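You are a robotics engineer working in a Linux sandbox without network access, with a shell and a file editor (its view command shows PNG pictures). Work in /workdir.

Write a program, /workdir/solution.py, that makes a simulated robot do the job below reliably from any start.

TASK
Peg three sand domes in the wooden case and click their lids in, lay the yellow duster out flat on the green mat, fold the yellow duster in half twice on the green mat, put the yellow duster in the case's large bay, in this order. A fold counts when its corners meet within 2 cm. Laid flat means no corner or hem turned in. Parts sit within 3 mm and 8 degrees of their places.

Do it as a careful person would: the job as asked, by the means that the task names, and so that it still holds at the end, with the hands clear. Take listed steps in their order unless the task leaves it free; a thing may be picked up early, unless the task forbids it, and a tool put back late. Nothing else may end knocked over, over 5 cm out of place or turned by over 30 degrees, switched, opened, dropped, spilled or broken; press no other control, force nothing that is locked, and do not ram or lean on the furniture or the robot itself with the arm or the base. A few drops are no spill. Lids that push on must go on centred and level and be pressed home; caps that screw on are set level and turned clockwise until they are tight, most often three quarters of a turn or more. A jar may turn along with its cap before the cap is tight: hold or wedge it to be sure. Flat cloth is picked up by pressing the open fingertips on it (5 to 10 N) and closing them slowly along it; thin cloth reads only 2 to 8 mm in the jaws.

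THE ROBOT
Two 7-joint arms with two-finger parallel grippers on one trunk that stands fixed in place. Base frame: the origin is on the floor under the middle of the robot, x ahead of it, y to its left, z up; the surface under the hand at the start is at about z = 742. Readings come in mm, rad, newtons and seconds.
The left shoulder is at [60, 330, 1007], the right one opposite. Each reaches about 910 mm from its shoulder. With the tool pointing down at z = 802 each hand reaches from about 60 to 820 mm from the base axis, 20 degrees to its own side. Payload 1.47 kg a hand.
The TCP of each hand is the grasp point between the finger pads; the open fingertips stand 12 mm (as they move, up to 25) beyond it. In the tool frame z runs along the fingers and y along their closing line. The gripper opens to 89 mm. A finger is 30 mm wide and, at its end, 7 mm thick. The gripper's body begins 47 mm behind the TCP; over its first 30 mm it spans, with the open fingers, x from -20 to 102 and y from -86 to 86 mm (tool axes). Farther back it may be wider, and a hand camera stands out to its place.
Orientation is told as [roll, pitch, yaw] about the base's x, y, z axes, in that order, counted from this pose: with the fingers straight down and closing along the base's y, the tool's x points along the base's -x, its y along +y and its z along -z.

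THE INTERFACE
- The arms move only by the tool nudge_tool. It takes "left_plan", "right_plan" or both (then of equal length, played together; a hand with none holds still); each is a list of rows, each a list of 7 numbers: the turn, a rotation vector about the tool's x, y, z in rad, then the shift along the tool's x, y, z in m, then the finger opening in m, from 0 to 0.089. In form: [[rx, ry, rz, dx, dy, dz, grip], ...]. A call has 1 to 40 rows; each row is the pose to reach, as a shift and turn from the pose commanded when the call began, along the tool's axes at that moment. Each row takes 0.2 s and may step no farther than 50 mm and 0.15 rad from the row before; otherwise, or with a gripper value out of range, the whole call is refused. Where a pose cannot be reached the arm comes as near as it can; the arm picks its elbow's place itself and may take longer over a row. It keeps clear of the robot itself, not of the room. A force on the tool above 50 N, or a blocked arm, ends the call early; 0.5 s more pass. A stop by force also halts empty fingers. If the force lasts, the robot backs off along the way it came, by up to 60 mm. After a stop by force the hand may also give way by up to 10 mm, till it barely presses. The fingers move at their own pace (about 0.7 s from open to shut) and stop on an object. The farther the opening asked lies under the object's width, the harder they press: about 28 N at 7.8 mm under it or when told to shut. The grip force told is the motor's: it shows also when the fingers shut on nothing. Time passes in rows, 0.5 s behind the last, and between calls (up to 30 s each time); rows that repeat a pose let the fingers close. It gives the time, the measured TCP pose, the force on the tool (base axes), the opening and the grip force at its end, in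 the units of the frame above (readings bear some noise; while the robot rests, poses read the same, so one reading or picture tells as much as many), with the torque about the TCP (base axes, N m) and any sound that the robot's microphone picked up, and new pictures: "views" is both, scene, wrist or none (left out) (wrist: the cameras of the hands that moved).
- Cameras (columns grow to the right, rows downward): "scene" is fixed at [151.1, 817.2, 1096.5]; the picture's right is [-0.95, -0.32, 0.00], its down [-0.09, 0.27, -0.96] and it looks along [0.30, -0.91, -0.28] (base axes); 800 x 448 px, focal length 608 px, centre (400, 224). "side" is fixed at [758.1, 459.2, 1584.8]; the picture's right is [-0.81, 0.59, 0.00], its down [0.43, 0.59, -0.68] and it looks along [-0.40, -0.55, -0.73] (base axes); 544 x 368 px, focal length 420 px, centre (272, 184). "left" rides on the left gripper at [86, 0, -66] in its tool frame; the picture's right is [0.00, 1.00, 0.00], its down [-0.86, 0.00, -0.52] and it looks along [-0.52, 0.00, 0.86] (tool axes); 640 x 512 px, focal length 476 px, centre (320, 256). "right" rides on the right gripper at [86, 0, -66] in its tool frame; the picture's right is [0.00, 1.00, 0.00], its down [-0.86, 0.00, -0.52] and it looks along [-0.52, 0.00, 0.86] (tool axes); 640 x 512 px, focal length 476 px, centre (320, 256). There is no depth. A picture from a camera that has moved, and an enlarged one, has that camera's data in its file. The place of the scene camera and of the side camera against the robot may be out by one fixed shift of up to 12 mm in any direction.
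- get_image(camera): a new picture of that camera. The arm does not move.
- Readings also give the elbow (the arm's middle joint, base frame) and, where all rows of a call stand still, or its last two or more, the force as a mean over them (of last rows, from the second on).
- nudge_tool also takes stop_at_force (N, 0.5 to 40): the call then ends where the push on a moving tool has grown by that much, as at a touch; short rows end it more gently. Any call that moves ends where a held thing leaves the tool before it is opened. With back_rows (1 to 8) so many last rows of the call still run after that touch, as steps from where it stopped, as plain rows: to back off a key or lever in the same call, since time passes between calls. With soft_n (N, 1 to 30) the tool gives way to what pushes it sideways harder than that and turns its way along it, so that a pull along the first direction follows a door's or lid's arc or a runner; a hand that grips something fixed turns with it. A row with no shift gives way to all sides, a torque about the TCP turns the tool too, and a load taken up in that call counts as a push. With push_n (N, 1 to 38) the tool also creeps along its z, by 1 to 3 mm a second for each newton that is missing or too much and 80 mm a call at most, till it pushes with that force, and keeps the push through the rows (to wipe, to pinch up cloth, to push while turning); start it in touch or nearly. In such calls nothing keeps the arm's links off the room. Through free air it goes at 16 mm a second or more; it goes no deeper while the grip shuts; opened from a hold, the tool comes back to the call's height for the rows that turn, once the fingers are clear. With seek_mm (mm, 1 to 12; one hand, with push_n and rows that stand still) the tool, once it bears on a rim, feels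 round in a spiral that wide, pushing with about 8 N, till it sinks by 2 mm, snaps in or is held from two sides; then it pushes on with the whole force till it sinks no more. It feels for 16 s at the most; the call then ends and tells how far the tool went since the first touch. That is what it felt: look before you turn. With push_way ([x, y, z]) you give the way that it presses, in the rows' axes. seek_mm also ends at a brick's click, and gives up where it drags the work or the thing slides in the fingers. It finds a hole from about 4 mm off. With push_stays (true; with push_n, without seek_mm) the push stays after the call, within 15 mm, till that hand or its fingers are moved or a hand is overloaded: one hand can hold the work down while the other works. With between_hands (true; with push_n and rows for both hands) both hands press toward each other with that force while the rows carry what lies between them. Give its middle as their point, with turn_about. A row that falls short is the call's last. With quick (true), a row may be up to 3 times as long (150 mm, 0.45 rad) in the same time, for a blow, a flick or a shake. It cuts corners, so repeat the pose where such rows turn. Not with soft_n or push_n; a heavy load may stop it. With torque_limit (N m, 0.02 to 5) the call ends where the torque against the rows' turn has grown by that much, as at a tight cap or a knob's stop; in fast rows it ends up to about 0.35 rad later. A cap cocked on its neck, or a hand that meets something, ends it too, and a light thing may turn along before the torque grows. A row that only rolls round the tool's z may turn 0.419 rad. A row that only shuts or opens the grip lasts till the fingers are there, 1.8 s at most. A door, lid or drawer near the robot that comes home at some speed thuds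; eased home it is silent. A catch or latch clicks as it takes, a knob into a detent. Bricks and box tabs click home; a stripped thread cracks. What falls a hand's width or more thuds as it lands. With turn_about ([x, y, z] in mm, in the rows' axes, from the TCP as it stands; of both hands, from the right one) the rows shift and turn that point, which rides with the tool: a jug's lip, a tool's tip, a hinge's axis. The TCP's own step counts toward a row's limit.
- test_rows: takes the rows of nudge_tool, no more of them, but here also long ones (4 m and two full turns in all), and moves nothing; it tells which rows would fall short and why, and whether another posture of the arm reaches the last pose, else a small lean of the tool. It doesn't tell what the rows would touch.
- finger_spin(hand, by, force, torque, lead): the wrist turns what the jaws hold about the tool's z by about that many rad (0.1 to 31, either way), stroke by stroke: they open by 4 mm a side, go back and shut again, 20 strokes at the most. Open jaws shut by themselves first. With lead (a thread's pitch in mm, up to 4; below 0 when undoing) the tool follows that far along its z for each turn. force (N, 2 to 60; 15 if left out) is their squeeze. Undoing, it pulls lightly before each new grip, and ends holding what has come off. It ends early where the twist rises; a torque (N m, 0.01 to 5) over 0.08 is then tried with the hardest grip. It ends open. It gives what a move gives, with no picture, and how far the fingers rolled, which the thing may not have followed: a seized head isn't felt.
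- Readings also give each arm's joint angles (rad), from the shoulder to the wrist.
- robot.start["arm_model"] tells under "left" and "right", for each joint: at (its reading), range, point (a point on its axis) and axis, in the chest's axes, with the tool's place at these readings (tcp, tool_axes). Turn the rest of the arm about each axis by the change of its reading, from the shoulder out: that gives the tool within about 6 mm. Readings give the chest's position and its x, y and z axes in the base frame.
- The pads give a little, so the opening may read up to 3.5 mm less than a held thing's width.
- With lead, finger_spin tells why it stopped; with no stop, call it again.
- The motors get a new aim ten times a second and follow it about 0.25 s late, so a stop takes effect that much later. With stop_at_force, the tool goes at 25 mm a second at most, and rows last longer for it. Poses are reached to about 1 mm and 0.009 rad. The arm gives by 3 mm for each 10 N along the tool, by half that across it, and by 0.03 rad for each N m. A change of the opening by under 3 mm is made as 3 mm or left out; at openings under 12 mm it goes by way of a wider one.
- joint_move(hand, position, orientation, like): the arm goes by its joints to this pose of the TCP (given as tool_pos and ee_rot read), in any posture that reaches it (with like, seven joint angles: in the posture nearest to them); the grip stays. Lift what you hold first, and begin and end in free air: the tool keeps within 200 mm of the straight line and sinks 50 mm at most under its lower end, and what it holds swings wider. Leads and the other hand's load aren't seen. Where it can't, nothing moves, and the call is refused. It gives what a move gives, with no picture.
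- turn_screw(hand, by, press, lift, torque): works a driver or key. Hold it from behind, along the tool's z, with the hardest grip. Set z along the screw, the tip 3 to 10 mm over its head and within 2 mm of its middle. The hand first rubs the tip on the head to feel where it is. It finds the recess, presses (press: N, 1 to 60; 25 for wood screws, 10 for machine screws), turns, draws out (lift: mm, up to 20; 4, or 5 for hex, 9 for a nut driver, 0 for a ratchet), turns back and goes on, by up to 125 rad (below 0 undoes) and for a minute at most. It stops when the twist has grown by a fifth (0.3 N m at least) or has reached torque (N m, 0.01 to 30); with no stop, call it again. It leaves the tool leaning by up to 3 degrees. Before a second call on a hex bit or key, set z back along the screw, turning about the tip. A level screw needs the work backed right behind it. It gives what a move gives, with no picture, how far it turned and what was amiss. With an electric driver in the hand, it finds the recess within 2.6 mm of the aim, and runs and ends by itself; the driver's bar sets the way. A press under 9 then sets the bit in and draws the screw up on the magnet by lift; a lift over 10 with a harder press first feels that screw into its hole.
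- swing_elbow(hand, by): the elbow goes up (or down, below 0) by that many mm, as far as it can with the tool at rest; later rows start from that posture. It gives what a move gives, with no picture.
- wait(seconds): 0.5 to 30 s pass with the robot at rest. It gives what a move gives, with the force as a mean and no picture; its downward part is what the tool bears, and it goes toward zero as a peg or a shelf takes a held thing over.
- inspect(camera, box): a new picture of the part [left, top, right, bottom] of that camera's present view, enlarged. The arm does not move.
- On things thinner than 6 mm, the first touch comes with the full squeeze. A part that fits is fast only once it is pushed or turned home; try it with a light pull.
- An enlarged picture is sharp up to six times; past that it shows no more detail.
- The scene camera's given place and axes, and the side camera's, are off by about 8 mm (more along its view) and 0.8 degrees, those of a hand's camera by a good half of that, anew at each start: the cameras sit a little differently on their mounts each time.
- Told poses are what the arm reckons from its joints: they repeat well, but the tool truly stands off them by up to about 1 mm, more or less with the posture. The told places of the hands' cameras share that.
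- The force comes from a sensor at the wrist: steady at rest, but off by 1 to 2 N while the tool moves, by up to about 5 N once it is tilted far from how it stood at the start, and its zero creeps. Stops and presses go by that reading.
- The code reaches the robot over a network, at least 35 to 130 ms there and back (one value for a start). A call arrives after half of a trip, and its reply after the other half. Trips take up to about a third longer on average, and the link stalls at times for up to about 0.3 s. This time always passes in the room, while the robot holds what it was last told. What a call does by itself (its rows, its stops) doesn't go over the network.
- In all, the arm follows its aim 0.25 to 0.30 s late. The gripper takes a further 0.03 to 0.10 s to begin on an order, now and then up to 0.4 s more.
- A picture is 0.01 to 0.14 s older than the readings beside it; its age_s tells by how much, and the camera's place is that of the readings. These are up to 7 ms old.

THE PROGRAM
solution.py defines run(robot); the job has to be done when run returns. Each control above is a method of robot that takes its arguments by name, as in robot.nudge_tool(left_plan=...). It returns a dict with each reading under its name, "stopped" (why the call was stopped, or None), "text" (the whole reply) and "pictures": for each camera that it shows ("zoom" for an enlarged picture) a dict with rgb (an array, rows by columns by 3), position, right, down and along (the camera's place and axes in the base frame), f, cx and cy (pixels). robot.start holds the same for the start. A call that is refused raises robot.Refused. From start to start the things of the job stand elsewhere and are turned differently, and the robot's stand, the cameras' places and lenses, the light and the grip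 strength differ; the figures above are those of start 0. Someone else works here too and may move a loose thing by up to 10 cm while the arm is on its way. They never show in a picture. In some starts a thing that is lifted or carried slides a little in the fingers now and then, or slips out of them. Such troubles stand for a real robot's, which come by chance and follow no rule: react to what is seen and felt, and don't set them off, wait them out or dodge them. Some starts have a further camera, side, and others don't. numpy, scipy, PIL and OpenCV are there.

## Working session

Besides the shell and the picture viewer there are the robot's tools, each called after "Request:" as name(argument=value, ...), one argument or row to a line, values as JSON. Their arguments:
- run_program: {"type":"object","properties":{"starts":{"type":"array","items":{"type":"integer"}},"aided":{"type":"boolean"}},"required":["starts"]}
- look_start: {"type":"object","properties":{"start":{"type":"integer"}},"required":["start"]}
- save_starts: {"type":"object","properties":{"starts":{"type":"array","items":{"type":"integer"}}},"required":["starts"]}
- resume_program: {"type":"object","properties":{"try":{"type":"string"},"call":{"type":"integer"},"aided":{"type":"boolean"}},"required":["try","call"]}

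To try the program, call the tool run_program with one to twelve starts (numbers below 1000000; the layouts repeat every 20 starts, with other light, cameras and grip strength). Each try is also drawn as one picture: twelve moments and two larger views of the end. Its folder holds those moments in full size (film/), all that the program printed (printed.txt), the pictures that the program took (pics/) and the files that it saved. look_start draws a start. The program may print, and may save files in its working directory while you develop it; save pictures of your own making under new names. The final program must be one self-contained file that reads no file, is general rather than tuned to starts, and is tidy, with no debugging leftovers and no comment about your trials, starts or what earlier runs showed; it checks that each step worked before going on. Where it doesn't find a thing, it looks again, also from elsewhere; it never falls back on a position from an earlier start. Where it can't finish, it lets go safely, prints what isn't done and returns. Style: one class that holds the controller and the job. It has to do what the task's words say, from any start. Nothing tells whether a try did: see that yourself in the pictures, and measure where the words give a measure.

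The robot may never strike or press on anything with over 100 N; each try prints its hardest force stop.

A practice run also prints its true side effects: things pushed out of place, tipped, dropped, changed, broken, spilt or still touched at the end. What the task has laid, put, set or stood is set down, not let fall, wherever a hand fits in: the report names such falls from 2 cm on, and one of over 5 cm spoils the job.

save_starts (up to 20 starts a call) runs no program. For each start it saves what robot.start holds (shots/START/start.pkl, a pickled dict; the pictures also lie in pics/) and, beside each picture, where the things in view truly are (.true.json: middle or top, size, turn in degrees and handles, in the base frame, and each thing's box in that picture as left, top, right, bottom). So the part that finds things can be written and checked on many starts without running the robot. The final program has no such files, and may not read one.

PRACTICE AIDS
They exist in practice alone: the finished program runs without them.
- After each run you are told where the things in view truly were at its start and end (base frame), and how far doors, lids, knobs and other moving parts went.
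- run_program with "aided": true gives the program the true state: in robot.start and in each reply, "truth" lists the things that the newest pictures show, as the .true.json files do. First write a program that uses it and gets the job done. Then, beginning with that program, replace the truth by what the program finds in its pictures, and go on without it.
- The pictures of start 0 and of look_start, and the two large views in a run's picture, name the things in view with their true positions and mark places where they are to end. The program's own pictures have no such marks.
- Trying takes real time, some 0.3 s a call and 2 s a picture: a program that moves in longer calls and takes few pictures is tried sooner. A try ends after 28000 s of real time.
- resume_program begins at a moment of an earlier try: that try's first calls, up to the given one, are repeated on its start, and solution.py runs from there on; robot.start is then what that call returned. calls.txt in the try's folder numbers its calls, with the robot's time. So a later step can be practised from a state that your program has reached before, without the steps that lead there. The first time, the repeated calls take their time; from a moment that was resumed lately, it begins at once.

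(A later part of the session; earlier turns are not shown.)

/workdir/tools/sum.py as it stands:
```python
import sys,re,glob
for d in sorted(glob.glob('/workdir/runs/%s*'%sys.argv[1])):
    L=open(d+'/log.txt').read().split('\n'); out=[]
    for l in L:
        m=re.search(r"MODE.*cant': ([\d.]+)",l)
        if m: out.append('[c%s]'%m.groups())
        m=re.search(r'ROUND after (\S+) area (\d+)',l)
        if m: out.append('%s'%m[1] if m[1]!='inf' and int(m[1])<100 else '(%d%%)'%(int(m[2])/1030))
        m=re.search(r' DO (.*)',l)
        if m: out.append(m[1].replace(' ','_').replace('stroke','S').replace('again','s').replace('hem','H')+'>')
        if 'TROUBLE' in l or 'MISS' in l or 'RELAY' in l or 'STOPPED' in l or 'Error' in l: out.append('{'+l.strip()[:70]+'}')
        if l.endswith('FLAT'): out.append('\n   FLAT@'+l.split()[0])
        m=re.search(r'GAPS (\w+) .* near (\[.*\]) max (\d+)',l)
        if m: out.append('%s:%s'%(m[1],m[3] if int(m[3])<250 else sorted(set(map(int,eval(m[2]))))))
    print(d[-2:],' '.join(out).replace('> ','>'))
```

```bash
cd /workdir; python3 tools/sum.py 046 | sed -E 's/ (released|ironed|freed|leg|raw|slid|bay0|fold2|bay|fold1):(\[[^]]*\]|[0-9]+)//g' | cut -c1-900; python3 tools/sum.py 045 | sed -E 's/ (released|ironed|freed|leg|raw|slid|bay0|fold2|bay|fold1):(\[[^]]*\]|[0-9]+)//g' | cut -c1-900
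```

```text
00 [c0.0] (21%) one>{56.2 MISS ['right'] {'right': array(1.6)}} (37%) ends>(43%) H+1>{129.7 MISS ['left'] {'left': array(1.6), 'right': array(2.3)}} 80 H-1>12 1>12 S>3 nearer>3 
   FLAT@242.6 {356.5 TROUBLE! the duster is out of reach} [c0.025] (25%) one>(33%) ends>(38%) H+1>(48%) one>(39%) ends>{515.2 MISS ['right'] {'left': array(4.), 'right': array(1.3)}} {528.3 MISS ['right'] {'right': array(0.)}} (50%) H+1>16 H-1>{608.6 MISS ['right'] {'left': array(2.9), 'right': array(0.)}} 10 1>8 
   FLAT@650.6 {if r['t'] >self.mode.get('limit', 1e9): raise KeyError('time limit')} {KeyError: 'time limit'}
01 [c0.025] (23%) one>(45%) ends>(51%) H+1>58 H-1>22 1>19 S>13 s>3 nearer>3 
   FLAT@248.9 {270.8 RELAY} {282.4 RELAY} {282.4 TROUBLE! the lower corners do not lie out} [c0.0] (50%) H+1>{306.4 MISS ['right'] {'left': array(2.8), 'right': array(0.)}} {313.4 MISS ['right'] {'right': array(1.5)}} (48%) H-1>{360.1 MISS ['right'] {'left': array(2.), 'right': array(3.5)}} {371.5 MISS ['right'] {'right': array(3.5)}} (58%) one>(30%) ends>67 H+1>39 H-1>{511.7 MISS ['right'] {'left': array(2.), 'right': array(0.)}} 64 1>48 S>(57%) one>(29%) ends>(50%) one>(32%) ends>(48%) H+1>13 H-1>{if r['t'] >self.mode.get('limit', 1e9): raise KeyError('time limit')} {KeyError: 'time limit'}
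04 [c0.0] (30%) one>(42%) ends>(53%) H+1>10 H-1>11 1>5 nearer>4 
   FLAT@178.3 [c0.025] (29%) one>{412.3 MISS ['right'] {'right': array(0.)}} {420.6 MISS ['right'] {'right': array(0.)}} {429.2 MISS ['right'] {'right': array(0.)}} {438.3 MISS ['right'] {'right': array(0.)}} {439.5 TROUBLE a pinch missed} (29%) one>(32%) ends>{490.6 MISS ['right'] {'left': array(2.6), 'right': array(0.)}} (45%) H+1>{542.2 MISS ['right'] {'left': array(2.9), 'right': array(1.3)}} 23 H-1>11 1>9 S>5 
   FLAT@649.7 {665.5 MISS ['left'] {'left': array(0.), 'right': array(2.6)}} {672.4 TROUBLE! a pinch missed}
06 [c0.025] (26%) one>{57.3 MISS ['right'] {'right': array(1.6)}} {69.9 MISS ['right'] {'right': array(0.)}} (39%) ends>(46%) H+1>{139.7 MISS ['right'] {'left': array(3.7), 'right': array(1.2)}} 43 H-1>18 1>7 
   FLAT@223.1 [c0.0] (26%) one>(20%) one>(34%) ends>(49%) H+1>76 H-1>62 1>62 S>19 s>12 s>10 {if r['t'] >self.mode.get('limit', 1e9): raise KeyError('time limit')} {KeyError: 'time limit'}
07 [c0.025] (22%) one>(25%) ends>{92.3 MISS ['left'] {'left': array(0.), 'right': array(6.)}} (46%) H+1>12 H-1>25 1>4 nearer>4 
   FLAT@218.2 {511.5 TROUBLE! the duster's corners do not meet} [c0.0] (29%) one>{530.1 STOPPED stopped in row 4 (right hand): the force on the tool pas} {530.1 TROUBLE stopped in row 4 (right hand): the force on the tool pas} (29%) one>(37%) ends>(49%) H+1>{623.0 MISS ['right'] {'left': array(3.6), 'right': array(0.)}} 94 H-1>91 H+1>4 
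   FLAT@723.9 {if r['t'] >self.mode.get('limit', 1e9): raise KeyError('time limit')} {KeyError: 'time limit'}
08 [c0.025] (26%) one>(41%) ends>(51%) H+1>15 H-1>{155.6 MISS ['left'] {'left': array(1.7), 'right': array(2.5)}} 53 1>38 S>36 H-1_over>92 H+1>11 H-1>12 1>6 nearer>2 
   FLAT@366.9 {593.7 TROUBLE! the duster's corners do not meet} [c0.0] (26%) one>(25%) ends>(31%) H+1>(53%) H-1>{730.7 MISS ['left'] {'left': array(1.7), 'right': array(4.5)}} {748.1 MISS ['left'] {'left': array(4.5)}} {if r['t'] >self.mode.get('limit', 1e9): raise KeyError('time limit')} {KeyError: 'time limit'}
10 [c0.025] (24%) one>(41%) ends>{87.4 MISS ['left'] {'left': array(1.2), 'right': array(3.5)}} (59%) H+1>15 H-1>10 1>3 nearer>2 
   FLAT@214.3 {226.7 MISS ['left'] {'left': array(0.), 'right': array(2.3)}} {232.7 TROUBLE! a pinch missed} [c0.0] 11 H+1>5 
   FLAT@272.1 {493.5 TROUBLE! the duster hangs over the rim of the bay} [c0.025] (27%) one>(36%) ends>(58%) H+1>16 H-1>{631.3 MISS ['left'] {'left': array(0.), 'right': array(2.3)}} 12 1>6 
   FLAT@678.0 {if r['t'] >self.mode.get('limit', 1e9): raise KeyError('time limit')} {KeyError: 'time limit'}
11 [c0.025] (20%) one>(34%) ends>(48%) H+1>{132.0 MISS ['left'] {'left': array(0.), 'right': array(2.4)}} 74 H+1>46 H-1>22 1>5 
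   FLAT@248.3 {463.9 TROUBLE! the duster's corners do not meet} [c0.0] (27%) one>(35%) ends>71 H+1>31 H-1>21 1>20 S>23 -1>20 H-1_over>73 H+1>{716.7 MISS ['left'] {'left': array(0.), 'right': array(2.)}} 11 H-1>{if r['t'] >self.mode.get('limit', 1e9): raise KeyError('time limit')} {KeyError: 'time limit'}
12 [c0.0] (25%) one>{48.5 MISS ['right'] {'right': array(0.8)}} (41%) ends>(48%) H+1>(50%) H-1>(65%) one>(27%) ends>(34%) H-1>(34%) one>(34%) ends>(49%) H+1>40 H-1>48 1>26 S>35 H-1_over>73 H+1>24 H+1>23 H-1_over>79 H+1>27 H-1>32 1>27 S>35 H-1_over>74 H+1>25 H-1>{if r['t'] >self.mode.get('limit', 1e9): raise KeyError('time limit')} {KeyError: 'time limit'}
15 [c0.025] (22%) one>(34%) ends>(49%) H+1>(52%) one>(32%) ends>(30%) H-1>(31%) H+1>(29%) one>(35%) ends>(48%) H+1>{361.6 MISS ['left'] {'left': array(0.), 'right': array(2.3)}} 41 H-1>15 1>15 S>11 s>18 -1>13 H-1_over>51 S>57 1>47 H+1>11 H-1>30 1>7 nearer>5 
   FLAT@679.6 {692.2 MISS ['right'] {'left': array(2.3), 'right': array(1.6)}} {698.2 TROUBLE! a pinch missed}
16 [c0.025] (29%) one>(45%) ends>(51%) H+1>9 H-1>8 
   FLAT@170.7 [c0.0] (26%) one>(37%) ends>(57%) H+1>45 H-1>35 1>28 S>8 s>6 nearer>3 
   FLAT@650.8 {if r['t'] >self.mode.get('limit', 1e9): raise KeyError('time limit')} {KeyError: 'time limit'}
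19 [c0.0] (19%) one>(42%) ends>(43%) H+1>64 H-1>16 1>14 S>26 H+1>13 H+1_over>51 S>43 {336.3 TROUBLE a hand fell short of its aim} 40 {369.0 STOPPED stopped in row 14 (left hand): the arm was blocked; the } {369.0 TROUBLE stopped in row 14 (left hand): the arm was blocked; the } 43 1>36 H-1>21 1>8 nearer>4 
   FLAT@449.6 {622.8 MISS astride left 1.6} {687.0 TROUBLE! the duster hangs over the rim of the bay}
80 (21%) one>(35%) ends>(55%) H+1>68 H-1>17 1>4 nearer>4 
   FLAT@192.3 {264.5 STOPPED stopped in row 3 (left hand): the held thing left the to} {264.5 TROUBLE! stopped in row 3 (left hand): the held thing left the t} (49%) one>{281.6 MISS ['right'] {'right': array(0.)}} (35%) ends>{320.9 MISS ['left'] {'left': array(1.2), 'right': array(9.3)}} (64%) H+1>46 H-1>57 1>36 S>3 
   FLAT@461.2 {558.8 TROUBLE! a hand fell short of its aim} (24%) one>(30%) ends>(40%) H+1>65 H-1>{683.6 STOPPED stopped in row 16 (left hand): the held thing left the t} {683.6 TROUBLE stopped in row 16 (left hand): the held thing left the t} 12 H+1>8 
   FLAT@724.1 {812.7 STOPPED stopped in row 9 (right hand): the force on the tool pas} {812.7 TROUBLE! stopped in row 9 (right hand): the force on the tool pa}
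82 (25%) one>(27%) ends>(46%) H+1>45 H-1>22 1>5 nearer>3 
   FLAT@207.6 {296.8 STOPPED stopped in row 9 (right hand): the force on the tool pas} {296.8 TROUBLE! stopped in row 9 (right hand): the force on the tool pa} (48%) one>(39%) ends>(45%) H-1>{392.0 MISS ['left'] {'left': array(7.7), 'right': array(2.1)}} (65%) H+1>7 
   FLAT@466.0 {551.2 STOPPED stopped in row 7 (right hand): the force on the tool pas} {551.2 TROUBLE! stopped in row 7 (right hand): the force on the tool pa} (44%) one>(34%) ends>(46%) H+1>75 H-1>28 1>12 S>14 -1>12 H+1>13 H+1_over>53 {if r['t'] >self.mode.get('limit', 1e9): raise KeyError('time limit')} {KeyError: 'time limit'}
83 (22%) one>(31%) ends>(63%) H+1>20 H-1>5 
   FLAT@167.4 {256.6 STOPPED stopped in row 10 (right hand): the force on the tool pa} {256.6 TROUBLE! stopped in row 10 (right hand): the force on the tool p} (48%) one>{277.5 MISS ['right'] {'right': array(0.)}} (35%) ends>(37%) H+1>{350.5 MISS ['left'] {'left': array(0.), 'right': array(2.4)}} 42 H-1>46 1>28 S>32 H+1_over>53 S>44 s>22 s>9 1>5 nearer>5 
   FLAT@591.7 {718.6 STOPPED stopped in row 2 (right hand): the force on the tool pas} {718.6 TROUBLE! stopped in row 2 (right hand): the force on the tool pa}
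85 (23%) one>(33%) ends>(51%) H+1>19 H-1>{145.7 MISS ['right'] {'left': array(2.3), 'right': array(1.6)}} {158.3 MISS ['right'] {'right': array(0.)}} 32 1>11 S>10 -1>10 H-1_over>56 S>55 1>35 H+1>11 
   FLAT@354.1 {376.1 RELAY} {386.6 RELAY} {397.2 RELAY} {397.2 TROUBLE! the lower corners do not lie out} (51%) one>(37%) ends>(50%) H+1>22 H-1>14 1>12 S>12 -1>12 H+1_over>57 S>52 s>36 s>35 1>33 H-1>7 
   FLAT@754.6 {if r['t'] >self.mode.get('limit', 1e9): raise KeyError('time limit')} {KeyError: 'time limit'}
86 (26%) one>(43%) ends>(50%) H+1>76 H-1>{156.8 STOPPED stopped in row 1 (left hand): the held thing left the to} {156.8 TROUBLE the duster slipped} (18%) one>(27%) one>(33%) ends>(48%) H+1>39 H+1>5 
   FLAT@319.4 {437.5 STOPPED stopped in row 4 (right hand): the force on the tool pas} {437.5 TROUBLE! stopped in row 4 (right hand): the force on the tool pa} (47%) one>{457.0 MISS ['right'] {'right': array(0.)}} (29%) ends>(31%) H+1>(38%) H-1>(41%) one>(44%) ends>91 H-1>{660.8 STOPPED stopped in row 11 (left hand): the held thing left the t} {660.8 TROUBLE stopped in row 11 (left hand): the held thing left the t} 84 one>(37%) ends>(46%) H+1>(61%) H+1>(70%) H-1>{if r['t'] >self.mode.get('limit', 1e9): raise KeyError('time limit')} {KeyError: 'time limit'}
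89 (24%) one>(37%) ends>(54%) H-1>{131.2 MISS ['right'] {'left': array(2.3), 'right': array(3.5)}} {149.8 MISS ['right'] {'right': array(4.3)}} (49%) H+1>23 H-1>15 1>11 S>12 -1>6 
   FLAT@299.5 {367.2 TROUBLE! a hand fell short of its aim} (50%) one>{384.4 MISS ['right'] {'right': array(1.2)}} {398.9 MISS ['right'] {'right': array(0.)}} (32%) ends>(48%) H+1>{474.2 MISS ['left'] {'left': array(0.), 'right': array(2.3)}} 36 H-1>32 1>26 {565.8 TROUBLE a hand fell short of its aim} 33 H-1_over>74 H-1>52 1>34 S>51 H+1>15 H-1>21 1>19 S>34 H-1_over>{if r['t'] >self.mode.get('limit', 1e9): raise KeyError('time limit')} {KeyError: 'time limit'}
91 (20%) one>(36%) ends>(47%) H+1>62 H-1>27 1>32 S>8 s>29 H+1>33 H+1_over>88 H-1>17 1>5 nearer>5 
   FLAT@429.6 {441.4 MISS ['right'] {'left': array(2.7), 'right': array(1.5)}} {447.9 TROUBLE! a pinch missed} 7 
   FLAT@454.3 {543.0 STOPPED stopped in row 9 (left hand): the force on the tool pass} {543.0 TROUBLE! stopped in row 9 (left hand): the force on the tool pas} {545.4 TROUBLE a hand fell short of its aim} (48%) one>(34%) ends>(57%) H-1>(60%) H+1>13 H-1>24 1>26 S>29 H-1_over>{813.8 MISS ['right'] {'left': array(2.4), 'right': array(0.)}} {if r['t'] >self.mode.get('limit', 1e9): raise KeyError('time limit')} {KeyError: 'time limit'}
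93 (28%) one>{56.0 MISS ['right'] {'right': array(1.7)}} {69.2 MISS ['right'] {'right': array(0.)}} (34%) ends>(53%) H+1>11 H-1>22 1>5 nearer>4 
   FLAT@226.9 {312.4 STOPPED stopped in row 10 (right hand): the force on the tool pa} {312.4 TROUBLE! stopped in row 10 (right hand): the force on the tool p} (50%) one>(37%) ends>(38%) H+1>31 H-1>21 1>14 S>12 -1>11 H-1_over>71 H+1>11 H-1>10 1>9 S>5 nearer>4 
   FLAT@674.2 {if r['t'] >self.mode.get('limit', 1e9): raise KeyError('time limit')} {KeyError: 'time limit'}
94 (20%) one>(35%) ends>(62%) H+1>19 H-1>23 1>24 S>28 H-1_over>54 S>41 s>18 s>8 
   FLAT@336.8 {359.5 RELAY} {369.9 RELAY} {379.8 RELAY} {379.8 TROUBLE! the lower corners do not lie out} (45%) one>{402.4 MISS ['right'] {'right': array(1.3)}} (42%) ends>(41%) H+1>(42%) H+1>(38%) one>(27%) ends>(38%) H+1>16 H-1>12 1>12 S>11 -1>14 H-1_over>52 S>58 1>43 H+1>{if r['t'] >self.mode.get('limit', 1e9): raise KeyError('time limit')} {KeyError: 'time limit'}
95 (22%) one>(30%) ends>(51%) H+1>17 H-1>6 
   FLAT@177.2 (28%) one>(35%) ends>(60%) H+1>13 H-1>17 1>5 nearer>4 
   FLAT@602.7 {615.9 STOPPED stopped in row 2 (left hand): the held thing left the to} {616.8 MISS ['left'] {'left': array(0.), 'right': array(2.3)}} {623.2 TROUBLE! a pinch missed} 9 H-1>5 
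   FLAT@668.3 {745.9 TROUBLE! a hand fell short of its aim}
97 (25%) one>(44%) ends>(55%) H+1>7 
   FLAT@150.6 {236.4 STOPPED stopped in row 8 (right hand): the force on the tool pas} {236.4 TROUBLE! stopped in row 8 (right hand): the force on the tool pa} (49%) one>(36%) ends>(52%) H+1>67 H-1>21 1>20 S>14 s>49 H-1>17 1>15 S>11 s>12 -1>10 H+1>13 H+1_over>51 S>39 s>17 s>13 1>9 nearer>6 
   FLAT@738.4 {if r['t'] >self.mode.get('limit', 1e9): raise KeyError('time limit')} {KeyError: 'time limit'}
98 (23%) one>{45.9 MISS ['right'] {'right': array(0.8)}} (30%) ends>(45%) H+1>(56%) H-1>66 H+1>57 H-1>13 1>6 nearer>3 
   FLAT@291.4 {359.9 TROUBLE! a hand fell short of its aim} (49%) one>(39%) ends>{412.1 MISS ['right'] {'left': array(2.7), 'right': array(0.)}} (38%) H+1>12 H-1>7 
   FLAT@511.1 {586.9 TROUBLE! a hand fell short of its aim} (48%) one>(36%) ends>(60%) H+1>{675.2 MISS ['left'] {'left': array(0.), 'right': array(2.3)}} 12 H-1>10 1>10 S>6 nearer>6 
   FLAT@792.7 {815.8 RELAY} {827.4 RELAY} {if r['t'] >self.mode.get('limit', 1e9): raise KeyError('time limit')} {KeyError: 'time limit'}
```

```bash
cd /workdir; mkdir -p src_047; cp src/* src_047/
```

```text
(no output)
```

Request:
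run_program(
  starts=[120,122,123,125,126,127,129,131,133,134,135,137],
  aided=true,
)

```text
start 120: the program ran to its end; ended at 641 s after 336 calls; force stops 0; side effects: duster is still touched; picture: runs/047_start120/film.png
truly, at the start (base frame, mm): collared sand dome middle [306.0, 269.0, 768.0], turned -93.0 degrees; collared sand dome middle [374.0, 266.0, 768.0], turned -93.0 degrees; collared sand dome middle [450.0, 255.0, 768.0], turned -39.0 degrees; cast lid middle [303.0, 211.0, 756.0], turned -93.0 degrees; cast lid middle [246.0, 292.0, 748.0], turned -35.0 degrees; cast lid middle [448.0, 198.0, 756.0], turned -23.0 degrees; yellow duster middle [467.0, -279.0, 761.0], its own corners [[425.0, -302.0, 743.0], [341.0, -322.0, 744.0], [506.0, -220.0, 775.0], [587.0, -269.0, 743.0]], 21% lying open; green mat top [591.0, 10.0, 742.0], turned -90.0 degrees; case's large bay top [427.0, 50.0, 748.0], turned -90.0 degrees; wooden case middle [390.0, 50.0, 754.0], turned -90.0 degrees; dome board middle [372.0, 242.0, 746.0], turned -93.0 degrees
truly, at the end (base frame, mm): collared sand dome middle [306.0, 269.0, 768.0], turned -93.0 degrees; collared sand dome middle [374.0, 266.0, 768.0], turned -93.0 degrees; collared sand dome middle [450.0, 255.0, 768.0], turned -39.0 degrees; cast lid middle [303.0, 211.0, 756.0], turned -93.0 degrees; cast lid middle [246.0, 292.0, 748.0], turned -35.0 degrees; cast lid middle [448.0, 198.0, 756.0], turned -23.0 degrees; yellow duster middle [551.0, -233.0, 754.0], its own corners [[498.0, -268.0, 749.0], [470.0, -330.0, 743.0], [613.0, -166.0, 747.0], [519.0, -297.0, 778.0]], 23% lying open; green mat top [591.0, 10.0, 742.0], turned -90.0 degrees; case's large bay top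 [427.0, 50.0, 748.0], turned -90.0 degrees; wooden case middle [390.0, 50.0, 754.0], turned -90.0 degrees; dome board middle [372.0, 242.0, 746.0], turned -93.0 degrees
real 1910

start 122: the program ran to its end; ended at 640 s after 363 calls; force stops 0; side effects: duster is still touched; picture: runs/047_start122/film.png
truly, at the start (base frame, mm): collared sand dome middle [261.0, 416.0, 765.0], turned 168.0 degrees; collared sand dome middle [332.0, 307.0, 768.0], turned 1.0 degrees; collared sand dome middle [414.0, 415.0, 766.0], turned -168.0 degrees; cast lid middle [261.0, 273.0, 748.0], turned 48.0 degrees; cast lid middle [338.0, 418.0, 748.0], turned -129.0 degrees; cast lid middle [398.0, 358.0, 756.0], turned 4.0 degrees; yellow duster middle [512.0, -211.0, 762.0], its own corners [[482.0, -251.0, 743.0], [385.0, -237.0, 751.0], [594.0, -178.0, 758.0], [651.0, -202.0, 743.0]], 25% lying open; green mat top [592.0, 110.0, 742.0], turned -90.0 degrees; case's large bay top [427.0, 150.0, 748.0], turned -90.0 degrees; dome board middle [355.0, 350.0, 746.0], turned -90.0 degrees; wooden case middle [390.0, 150.0, 754.0], turned -90.0 degrees
truly, at the end (base frame, mm): collared sand dome middle [261.0, 416.0, 765.0], turned 168.0 degrees; collared sand dome middle [332.0, 307.0, 768.0], turned 1.0 degrees; collared sand dome middle [414.0, 415.0, 766.0], turned -168.0 degrees; cast lid middle [261.0, 273.0, 748.0], turned 48.0 degrees; cast lid middle [338.0, 418.0, 748.0], turned -129.0 degrees; cast lid middle [398.0, 358.0, 756.0], turned 4.0 degrees; yellow duster middle [558.0, -154.0, 859.0], its own corners [[450.0, -140.0, 969.0], [676.0, -141.0, 977.0], [705.0, -78.0, 746.0], [394.0, -101.0, 743.0]], 28% lying open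; green mat top [592.0, 110.0, 742.0], turned -90.0 degrees; case's large bay top [427.0, 150.0, 748.0], turned -90.0 degrees; wooden case middle [390.0, 150.0, 754.0], turned -90.0 degrees
real 2052

start 123: the program ran to its end; ended at 641 s after 336 calls; force stops 1, the hardest at 50 N; side effects: duster is still touched; picture: runs/047_start123/film.png
truly, at the start (base frame, mm): collared sand dome middle [300.0, 387.0, 768.0], turned -23.0 degrees; collared sand dome middle [461.0, 329.0, 768.0], turned 34.0 degrees; collared sand dome middle [462.0, 416.0, 765.0], turned -151.0 degrees; cast lid middle [333.0, 292.0, 756.0], turned 151.0 degrees; cast lid middle [381.0, 327.0, 756.0], turned 108.0 degrees; cast lid middle [244.0, 340.0, 748.0], turned 178.0 degrees; yellow duster middle [509.0, -168.0, 767.0], its own corners [[488.0, -177.0, 743.0], [392.0, -188.0, 764.0], [631.0, -206.0, 763.0], [620.0, -197.0, 743.0]], 22% lying open; green mat top [592.0, 110.0, 742.0], turned -90.0 degrees; case's large bay top [427.0, 150.0, 748.0], turned -90.0 degrees; dome board middle [376.0, 345.0, 746.0], turned -88.0 degrees; wooden case middle [390.0, 150.0, 754.0], turned -90.0 degrees
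truly, at the end (base frame, mm): collared sand dome middle [300.0, 387.0, 768.0], turned -23.0 degrees; collared sand dome middle [461.0, 329.0, 768.0], turned 34.0 degrees; collared sand dome middle [462.0, 416.0, 765.0], turned -151.0 degrees; cast lid middle [333.0, 292.0, 756.0], turned 151.0 degrees; cast lid middle [381.0, 327.0, 756.0], turned 108.0 degrees; cast lid middle [244.0, 340.0, 748.0], turned 178.0 degrees; yellow duster middle [548.0, -190.0, 749.0], its own corners [[699.0, -319.0, 747.0], [402.0, -330.0, 758.0], [414.0, -58.0, 755.0], [660.0, -96.0, 743.0]], 76% lying open; green mat top [592.0, 110.0, 742.0], turned -90.0 degrees; case's large bay top [427.0, 150.0, 748.0], turned -90.0 degrees; wooden case middle [390.0, 150.0, 754.0], turned -90.0 degrees
real 1987

start 125: the program ran to its end; ended at 640 s after 365 calls; force stops 0; side effects: duster is still touched; picture: runs/047_start125/film.png
truly, at the start (base frame, mm): collared sand dome middle [361.0, 405.0, 768.0], turned 87.0 degrees; collared sand dome middle [435.0, 383.0, 768.0], turned -93.0 degrees; collared sand dome middle [551.0, 392.0, 765.0], turned -152.0 degrees; cast lid middle [428.0, 290.0, 748.0], turned -68.0 degrees; cast lid middle [481.0, 289.0, 748.0], turned -16.0 degrees; cast lid middle [552.0, 339.0, 748.0], turned 91.0 degrees; yellow duster middle [568.0, -235.0, 763.0], its own corners [[549.0, -263.0, 743.0], [436.0, -246.0, 748.0], [679.0, -235.0, 760.0], [686.0, -261.0, 744.0]], 24% lying open; green mat top [691.0, 110.0, 742.0], turned -90.0 degrees; case's large bay top [527.0, 150.0, 748.0], turned -90.0 degrees; wooden case middle [490.0, 150.0, 754.0], turned -90.0 degrees; dome board middle [433.0, 392.0, 746.0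], turned -107.0 degrees
truly, at the end (base frame, mm): collared sand dome middle [361.0, 405.0, 768.0], turned 87.0 degrees; collared sand dome middle [435.0, 383.0, 768.0], turned -93.0 degrees; collared sand dome middle [551.0, 392.0, 765.0], turned -152.0 degrees; cast lid middle [428.0, 290.0, 748.0], turned -68.0 degrees; cast lid middle [481.0, 289.0, 748.0], turned -16.0 degrees; cast lid middle [552.0, 339.0, 748.0], turned 91.0 degrees; yellow duster middle [549.0, -192.0, 743.0], its own corners [[397.0, -362.0, 743.0], [364.0, -53.0, 743.0], [694.0, -25.0, 744.0], [733.0, -329.0, 745.0]], 98% lying open; green mat top [691.0, 110.0, 742.0], turned -90.0 degrees; case's large bay top [527.0, 150.0, 748.0], turned -90.0 degrees; wooden case middle [490.0, 150.0, 754.0], turned -90.0 degrees
real 2056

start 126: the program ran to its end; ended at 642 s after 379 calls; force stops 0; side effects: none; picture: runs/047_start126/film.png
truly, at the start (base frame, mm): collared sand dome middle [291.0, 217.0, 765.0], turned -77.0 degrees; collared sand dome middle [404.0, 271.0, 765.0], turned -145.0 degrees; collared sand dome middle [472.0, 227.0, 768.0], turned -88.0 degrees; cast lid middle [310.0, 173.0, 756.0], turned 99.0 degrees; cast lid middle [364.0, 158.0, 756.0], turned 11.0 degrees; cast lid middle [473.0, 169.0, 756.0], turned -38.0 degrees; yellow duster middle [587.0, -358.0, 763.0], its own corners [[587.0, -390.0, 743.0], [489.0, -436.0, 747.0], [576.0, -362.0, 795.0], [721.0, -345.0, 743.0]], 26% lying open; green mat top [642.0, -40.0, 742.0], turned -90.0 degrees; case's large bay top [477.0, 0.0, 748.0], turned -90.0 degrees; wooden case middle [440.0, 0.0, 754.0], turned -90.0 degrees; dome board middle [404.0, 201.0, 746.0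], turned -88.0 degrees
truly, at the end (base frame, mm): collared sand dome middle [291.0, 217.0, 765.0], turned -77.0 degrees; collared sand dome middle [404.0, 271.0, 765.0], turned -145.0 degrees; collared sand dome middle [472.0, 227.0, 768.0], turned -88.0 degrees; cast lid middle [310.0, 173.0, 756.0], turned 99.0 degrees; cast lid middle [364.0, 158.0, 756.0], turned 11.0 degrees; cast lid middle [473.0, 169.0, 756.0], turned -38.0 degrees; yellow duster middle [505.0, -352.0, 744.0], its own corners [[660.0, -189.0, 752.0], [355.0, -200.0, 743.0], [389.0, -512.0, 743.0], [655.0, -519.0, 746.0]], 95% lying open; green mat top [642.0, -40.0, 742.0], turned -90.0 degrees; case's large bay top [477.0, 0.0, 748.0], turned -90.0 degrees; wooden case middle [440.0, 0.0, 754.0], turned -90.0 degrees
real 2158

start 127: the program ran to its end; ended at 546 s after 318 calls; force stops 0; side effects: none; picture: runs/047_start127/film.png
truly, at the start (base frame, mm): collared sand dome middle [330.0, 351.0, 766.0], turned 127.0 degrees; collared sand dome middle [435.0, 337.0, 768.0], turned -83.0 degrees; collared sand dome middle [502.0, 345.0, 768.0], turned -83.0 degrees; cast lid middle [443.0, 287.0, 756.0], turned -38.0 degrees; cast lid middle [385.0, 239.0, 748.0], turned 68.0 degrees; cast lid middle [488.0, 271.0, 756.0], turned 146.0 degrees; yellow duster middle [572.0, -232.0, 767.0], its own corners [[560.0, -264.0, 743.0], [462.0, -276.0, 752.0], [550.0, -240.0, 800.0], [705.0, -206.0, 743.0]], 23% lying open; green mat top [641.0, 60.0, 742.0], turned -90.0 degrees; case's large bay top [477.0, 100.0, 748.0], turned -90.0 degrees; wooden case middle [440.0, 100.0, 754.0], turned -90.0 degrees; dome board middle [437.0, 313.0, 746.0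], turned -83.0 degrees
truly, at the end (base frame, mm): collared sand dome middle [330.0, 351.0, 766.0], turned 127.0 degrees; collared sand dome middle [435.0, 337.0, 768.0], turned -83.0 degrees; collared sand dome middle [502.0, 345.0, 768.0], turned -83.0 degrees; cast lid middle [443.0, 287.0, 756.0], turned -38.0 degrees; cast lid middle [385.0, 239.0, 748.0], turned 68.0 degrees; cast lid middle [488.0, 271.0, 756.0], turned 146.0 degrees; yellow duster middle [566.0, -228.0, 747.0], its own corners [[427.0, -124.0, 750.0], [436.0, -170.0, 745.0], [682.0, -168.0, 745.0], [747.0, -179.0, 744.0]], 50% lying open; green mat top [641.0, 60.0, 742.0], turned -90.0 degrees; case's large bay top [477.0, 100.0, 748.0], turned -90.0 degrees; dome board middle [437.0, 313.0, 746.0], turned -83.0 degrees; wooden case middle [440.0, 100.0, 754.0], turned -90.0 degrees
real 1862

start 129: the program ran to its end; ended at 641 s after 355 calls; force stops 0; side effects: duster is still touched; picture: runs/047_start129/film.png
truly, at the start (base frame, mm): collared sand dome middle [247.0, 399.0, 765.0], turned -72.0 degrees; collared sand dome middle [387.0, 418.0, 765.0], turned 94.0 degrees; collared sand dome middle [452.0, 333.0, 768.0], turned 135.0 degrees; cast lid middle [241.0, 308.0, 748.0], turned -22.0 degrees; cast lid middle [382.0, 355.0, 756.0], turned -175.0 degrees; cast lid middle [305.0, 360.0, 756.0], turned -171.0 degrees; yellow duster middle [525.0, -189.0, 764.0], its own corners [[491.0, -193.0, 743.0], [405.0, -155.0, 761.0], [576.0, -142.0, 785.0], [635.0, -256.0, 743.0]], 25% lying open; green mat top [592.0, 110.0, 742.0], turned -90.0 degrees; case's large bay top [427.0, 150.0, 748.0], turned -90.0 degrees; dome board middle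 [355.0, 350.0, 746.0], turned -90.0 degrees; wooden case middle [390.0, 150.0, 754.0], turned -90.0 degrees
truly, at the end (base frame, mm): collared sand dome middle [247.0, 399.0, 765.0], turned -72.0 degrees; collared sand dome middle [387.0, 418.0, 765.0], turned 94.0 degrees; collared sand dome middle [452.0, 333.0, 768.0], turned 135.0 degrees; cast lid middle [241.0, 308.0, 748.0], turned -22.0 degrees; cast lid middle [382.0, 355.0, 756.0], turned -175.0 degrees; cast lid middle [305.0, 360.0, 756.0], turned -171.0 degrees; yellow duster middle [520.0, -186.0, 745.0], its own corners [[669.0, -16.0, 748.0], [685.0, -328.0, 751.0], [367.0, -322.0, 743.0], [380.0, -89.0, 743.0]], 89% lying open; green mat top [592.0, 110.0, 742.0], turned -90.0 degrees; case's large bay top [427.0, 150.0, 748.0], turned -90.0 degrees; wooden case middle [390.0, 150.0, 754.0], turned -90.0 degrees; dome board middle [355.0, 350.0, 746.0], turned -90.0 degrees
real 2238

start 131: the program ran to its end; ended at 641 s after 352 calls; force stops 1, the hardest at 50 N; side effects: none; picture: runs/047_start131/film.png
truly, at the start (base frame, mm): collared sand dome middle [433.0, 450.0, 765.0], turned 34.0 degrees; collared sand dome middle [548.0, 441.0, 768.0], turned -93.0 degrees; collared sand dome middle [615.0, 465.0, 768.0], turned 93.0 degrees; cast lid middle [524.0, 385.0, 756.0], turned 25.0 degrees; cast lid middle [542.0, 339.0, 748.0], turned -48.0 degrees; cast lid middle [438.0, 399.0, 749.0], turned 108.0 degrees; yellow duster middle [601.0, -155.0, 763.0], its own corners [[566.0, -184.0, 743.0], [510.0, -121.0, 755.0], [673.0, -129.0, 764.0], [690.0, -229.0, 743.0]], 21% lying open; green mat top [741.0, 160.0, 742.0], turned -90.0 degrees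; case's large bay top [577.0, 200.0, 748.0], turned -90.0 degrees; wooden case middle [540.0, 200.0, 754.0], turned -90.0 degrees; dome board middle [546.0, 417.0, 746.0], turned -93.0 degrees
truly, at the end (base frame, mm): collared sand dome middle [433.0, 450.0, 765.0], turned 34.0 degrees; collared sand dome middle [548.0, 441.0, 768.0], turned -93.0 degrees; collared sand dome middle [615.0, 465.0, 768.0], turned 93.0 degrees; cast lid middle [524.0, 385.0, 756.0], turned 25.0 degrees; cast lid middle [542.0, 339.0, 748.0], turned -48.0 degrees; cast lid middle [438.0, 399.0, 749.0], turned 108.0 degrees; yellow duster middle [460.0, -166.0, 748.0], its own corners [[530.0, -13.0, 743.0], [466.0, -22.0, 751.0], [404.0, -219.0, 744.0], [503.0, -330.0, 743.0]], 50% lying open; green mat top [741.0, 160.0, 742.0], turned -90.0 degrees; case's large bay top [577.0, 200.0, 748.0], turned -90.0 degrees; wooden case middle [540.0, 200.0, 754.0], turned -90.0 degrees
real 2007

start 133: the program ran to its end; ended at 644 s after 343 calls; force stops 0; side effects: duster is still touched; picture: runs/047_start133/film.png
truly, at the start (base frame, mm): collared sand dome middle [369.0, 291.0, 768.0], turned 6.0 degrees; collared sand dome middle [368.0, 217.0, 768.0], turned -101.0 degrees; collared sand dome middle [553.0, 291.0, 768.0], turned 117.0 degrees; cast lid middle [561.0, 212.0, 749.0], turned 26.0 degrees; cast lid middle [471.0, 174.0, 748.0], turned -125.0 degrees; cast lid middle [434.0, 319.0, 748.0], turned 56.0 degrees; yellow duster middle [544.0, -340.0, 763.0], its own corners [[526.0, -365.0, 743.0], [427.0, -418.0, 757.0], [511.0, -357.0, 796.0], [676.0, -335.0, 744.0]], 28% lying open; green mat top [691.0, 10.0, 742.0], turned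 -90.0 degrees; case's large bay top [527.0, 50.0, 748.0], turned -90.0 degrees; wooden case middle [490.0, 50.0, 754.0], turned -90.0 degrees; dome board middle [455.0, 250.0, 746.0], turned -90.0 degrees
truly, at the end (base frame, mm): collared sand dome middle [369.0, 291.0, 768.0], turned 6.0 degrees; collared sand dome middle [368.0, 217.0, 768.0], turned -101.0 degrees; collared sand dome middle [553.0, 291.0, 768.0], turned 117.0 degrees; cast lid middle [561.0, 212.0, 749.0], turned 26.0 degrees; cast lid middle [471.0, 174.0, 748.0], turned -125.0 degrees; cast lid middle [434.0, 319.0, 748.0], turned 56.0 degrees; yellow duster middle [478.0, -298.0, 748.0], its own corners [[636.0, -464.0, 744.0], [334.0, -431.0, 757.0], [332.0, -174.0, 745.0], [608.0, -151.0, 754.0]], 90% lying open; green mat top [691.0, 10.0, 742.0], turned -90.0 degrees; case's large bay top [527.0, 50.0, 748.0], turned -90.0 degrees; wooden case middle [490.0, 50.0, 754.0], turned -90.0 degrees; dome board middle [455.0, 250.0, 746.0], turned -90.0 degrees
real 2444

start 134: the program ran to its end; ended at 596 s after 337 calls; force stops 0; side effects: none; picture: runs/047_start134/film.png
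truly, at the start (base frame, mm): collared sand dome middle [322.0, 415.0, 768.0], turned 32.0 degrees; collared sand dome middle [407.0, 455.0, 768.0], turned -103.0 degrees; collared sand dome middle [477.0, 461.0, 768.0], turned -165.0 degrees; cast lid middle [353.0, 362.0, 756.0], turned -76.0 degrees; cast lid middle [437.0, 394.0, 756.0], turned -95.0 degrees; cast lid middle [384.0, 370.0, 756.0], turned 140.0 degrees; yellow duster middle [510.0, -151.0, 764.0], its own corners [[468.0, -159.0, 743.0], [391.0, -103.0, 759.0], [561.0, -107.0, 791.0], [617.0, -221.0, 743.0]], 20% lying open; green mat top [642.0, 160.0, 742.0], turned -90.0 degrees; case's large bay top [477.0, 200.0, 748.0], turned -90.0 degrees; dome board middle [411.0, 412.0, 746.0], turned -76.0 degrees; wooden case middle [440.0, 200.0, 754.0], turned -90.0 degrees
truly, at the end (base frame, mm): collared sand dome middle [322.0, 415.0, 768.0], turned 32.0 degrees; collared sand dome middle [407.0, 455.0, 768.0], turned -103.0 degrees; collared sand dome middle [477.0, 461.0, 768.0], turned -165.0 degrees; cast lid middle [353.0, 362.0, 756.0], turned -76.0 degrees; cast lid middle [437.0, 394.0, 756.0], turned -95.0 degrees; cast lid middle [384.0, 370.0, 756.0], turned 140.0 degrees; yellow duster middle [532.0, -71.0, 752.0], its own corners [[446.0, -6.0, 751.0], [442.0, -16.0, 750.0], [505.0, 20.0, 743.0], [477.0, -3.0, 743.0]], 27% lying open; green mat top [642.0, 160.0, 742.0], turned -90.0 degrees; case's large bay top [477.0, 200.0, 748.0], turned -90.0 degrees; dome board middle [411.0, 412.0, 746.0], turned -76.0 degrees; wooden case middle [440.0, 200.0, 754.0], turned -90.0 degrees
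real 1954

start 135: the program ran to its end; ended at 642 s after 351 calls; force stops 0; side effects: duster is still touched; picture: runs/047_start135/film.png
truly, at the start (base frame, mm): collared sand dome middle [395.0, 416.0, 766.0], turned 166.0 degrees; collared sand dome middle [481.0, 464.0, 766.0], turned 143.0 degrees; collared sand dome middle [575.0, 468.0, 765.0], turned -86.0 degrees; cast lid middle [458.0, 404.0, 756.0], turned 141.0 degrees; cast lid middle [447.0, 355.0, 756.0], turned 84.0 degrees; cast lid middle [511.0, 337.0, 748.0], turned -168.0 degrees; yellow duster middle [564.0, -160.0, 766.0], its own corners [[537.0, -170.0, 743.0], [448.0, -146.0, 765.0], [583.0, -103.0, 779.0], [711.0, -194.0, 743.0]], 23% lying open; green mat top [741.0, 160.0, 742.0], turned -90.0 degrees; case's large bay top [577.0, 200.0, 748.0], turned -90.0 degrees; wooden case middle [540.0, 200.0, 754.0], turned -90.0 degrees; dome board middle [505.0, 400.0, 746.0], turned -90.0 degrees
truly, at the end (base frame, mm): collared sand dome middle [395.0, 416.0, 766.0], turned 166.0 degrees; collared sand dome middle [481.0, 464.0, 766.0], turned 143.0 degrees; collared sand dome middle [575.0, 468.0, 765.0], turned -86.0 degrees; cast lid middle [458.0, 404.0, 756.0], turned 141.0 degrees; cast lid middle [447.0, 355.0, 756.0], turned 84.0 degrees; cast lid middle [511.0, 337.0, 748.0], turned -168.0 degrees; yellow duster middle [591.0, -131.0, 748.0], its own corners [[484.0, -45.0, 755.0], [714.0, -59.0, 760.0], [750.0, -58.0, 747.0], [441.0, -46.0, 743.0]], 49% lying open; green mat top [741.0, 160.0, 742.0], turned -90.0 degrees; case's large bay top [577.0, 200.0, 748.0], turned -90.0 degrees; wooden case middle [540.0, 200.0, 754.0],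 turned -90.0 degrees
real 1942

start 137: the program ran to its end; ended at 640 s after 350 calls; force stops 0; side effects: duster is still touched; picture: runs/047_start137/film.png
truly, at the start (base frame, mm): collared sand dome middle [401.0, 206.0, 768.0], turned -102.0 degrees; collared sand dome middle [411.0, 279.0, 768.0], turned -171.0 degrees; collared sand dome middle [523.0, 274.0, 768.0], turned -90.0 degrees; cast lid middle [342.0, 291.0, 748.0], turned 9.0 degrees; cast lid middle [463.0, 187.0, 749.0], turned 22.0 degrees; cast lid middle [578.0, 213.0, 748.0], turned 147.0 degrees; yellow duster middle [635.0, -267.0, 762.0], its own corners [[630.0, -280.0, 743.0], [534.0, -301.0, 754.0], [596.0, -285.0, 786.0], [775.0, -266.0, 743.0]], 26% lying open; green mat top [691.0, 10.0, 742.0], turned -90.0 degrees; case's large bay top [527.0, 50.0, 748.0], turned -90.0 degrees; dome board middle [455.0, 250.0, 746.0], turned -90.0 degrees; wooden case middle [490.0, 50.0, 754.0], turned -90.0 degrees
truly, at the end (base frame, mm): collared sand dome middle [401.0, 206.0, 768.0], turned -102.0 degrees; collared sand dome middle [411.0, 279.0, 768.0], turned -171.0 degrees; collared sand dome middle [523.0, 274.0, 768.0], turned -90.0 degrees; cast lid middle [342.0, 291.0, 748.0], turned 9.0 degrees; cast lid middle [463.0, 187.0, 749.0], turned 22.0 degrees; cast lid middle [578.0, 213.0, 748.0], turned 147.0 degrees; yellow duster middle [680.0, -357.0, 996.0], its own corners [[653.0, -332.0, 1020.0], [614.0, -377.0, 1019.0], [670.0, -201.0, 1082.0], [687.0, -300.0, 803.0]], 18% lying open; green mat top [691.0, 10.0, 742.0], turned -90.0 degrees; case's large bay top [527.0, 50.0, 748.0], turned -90.0 degrees
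real 1965
```

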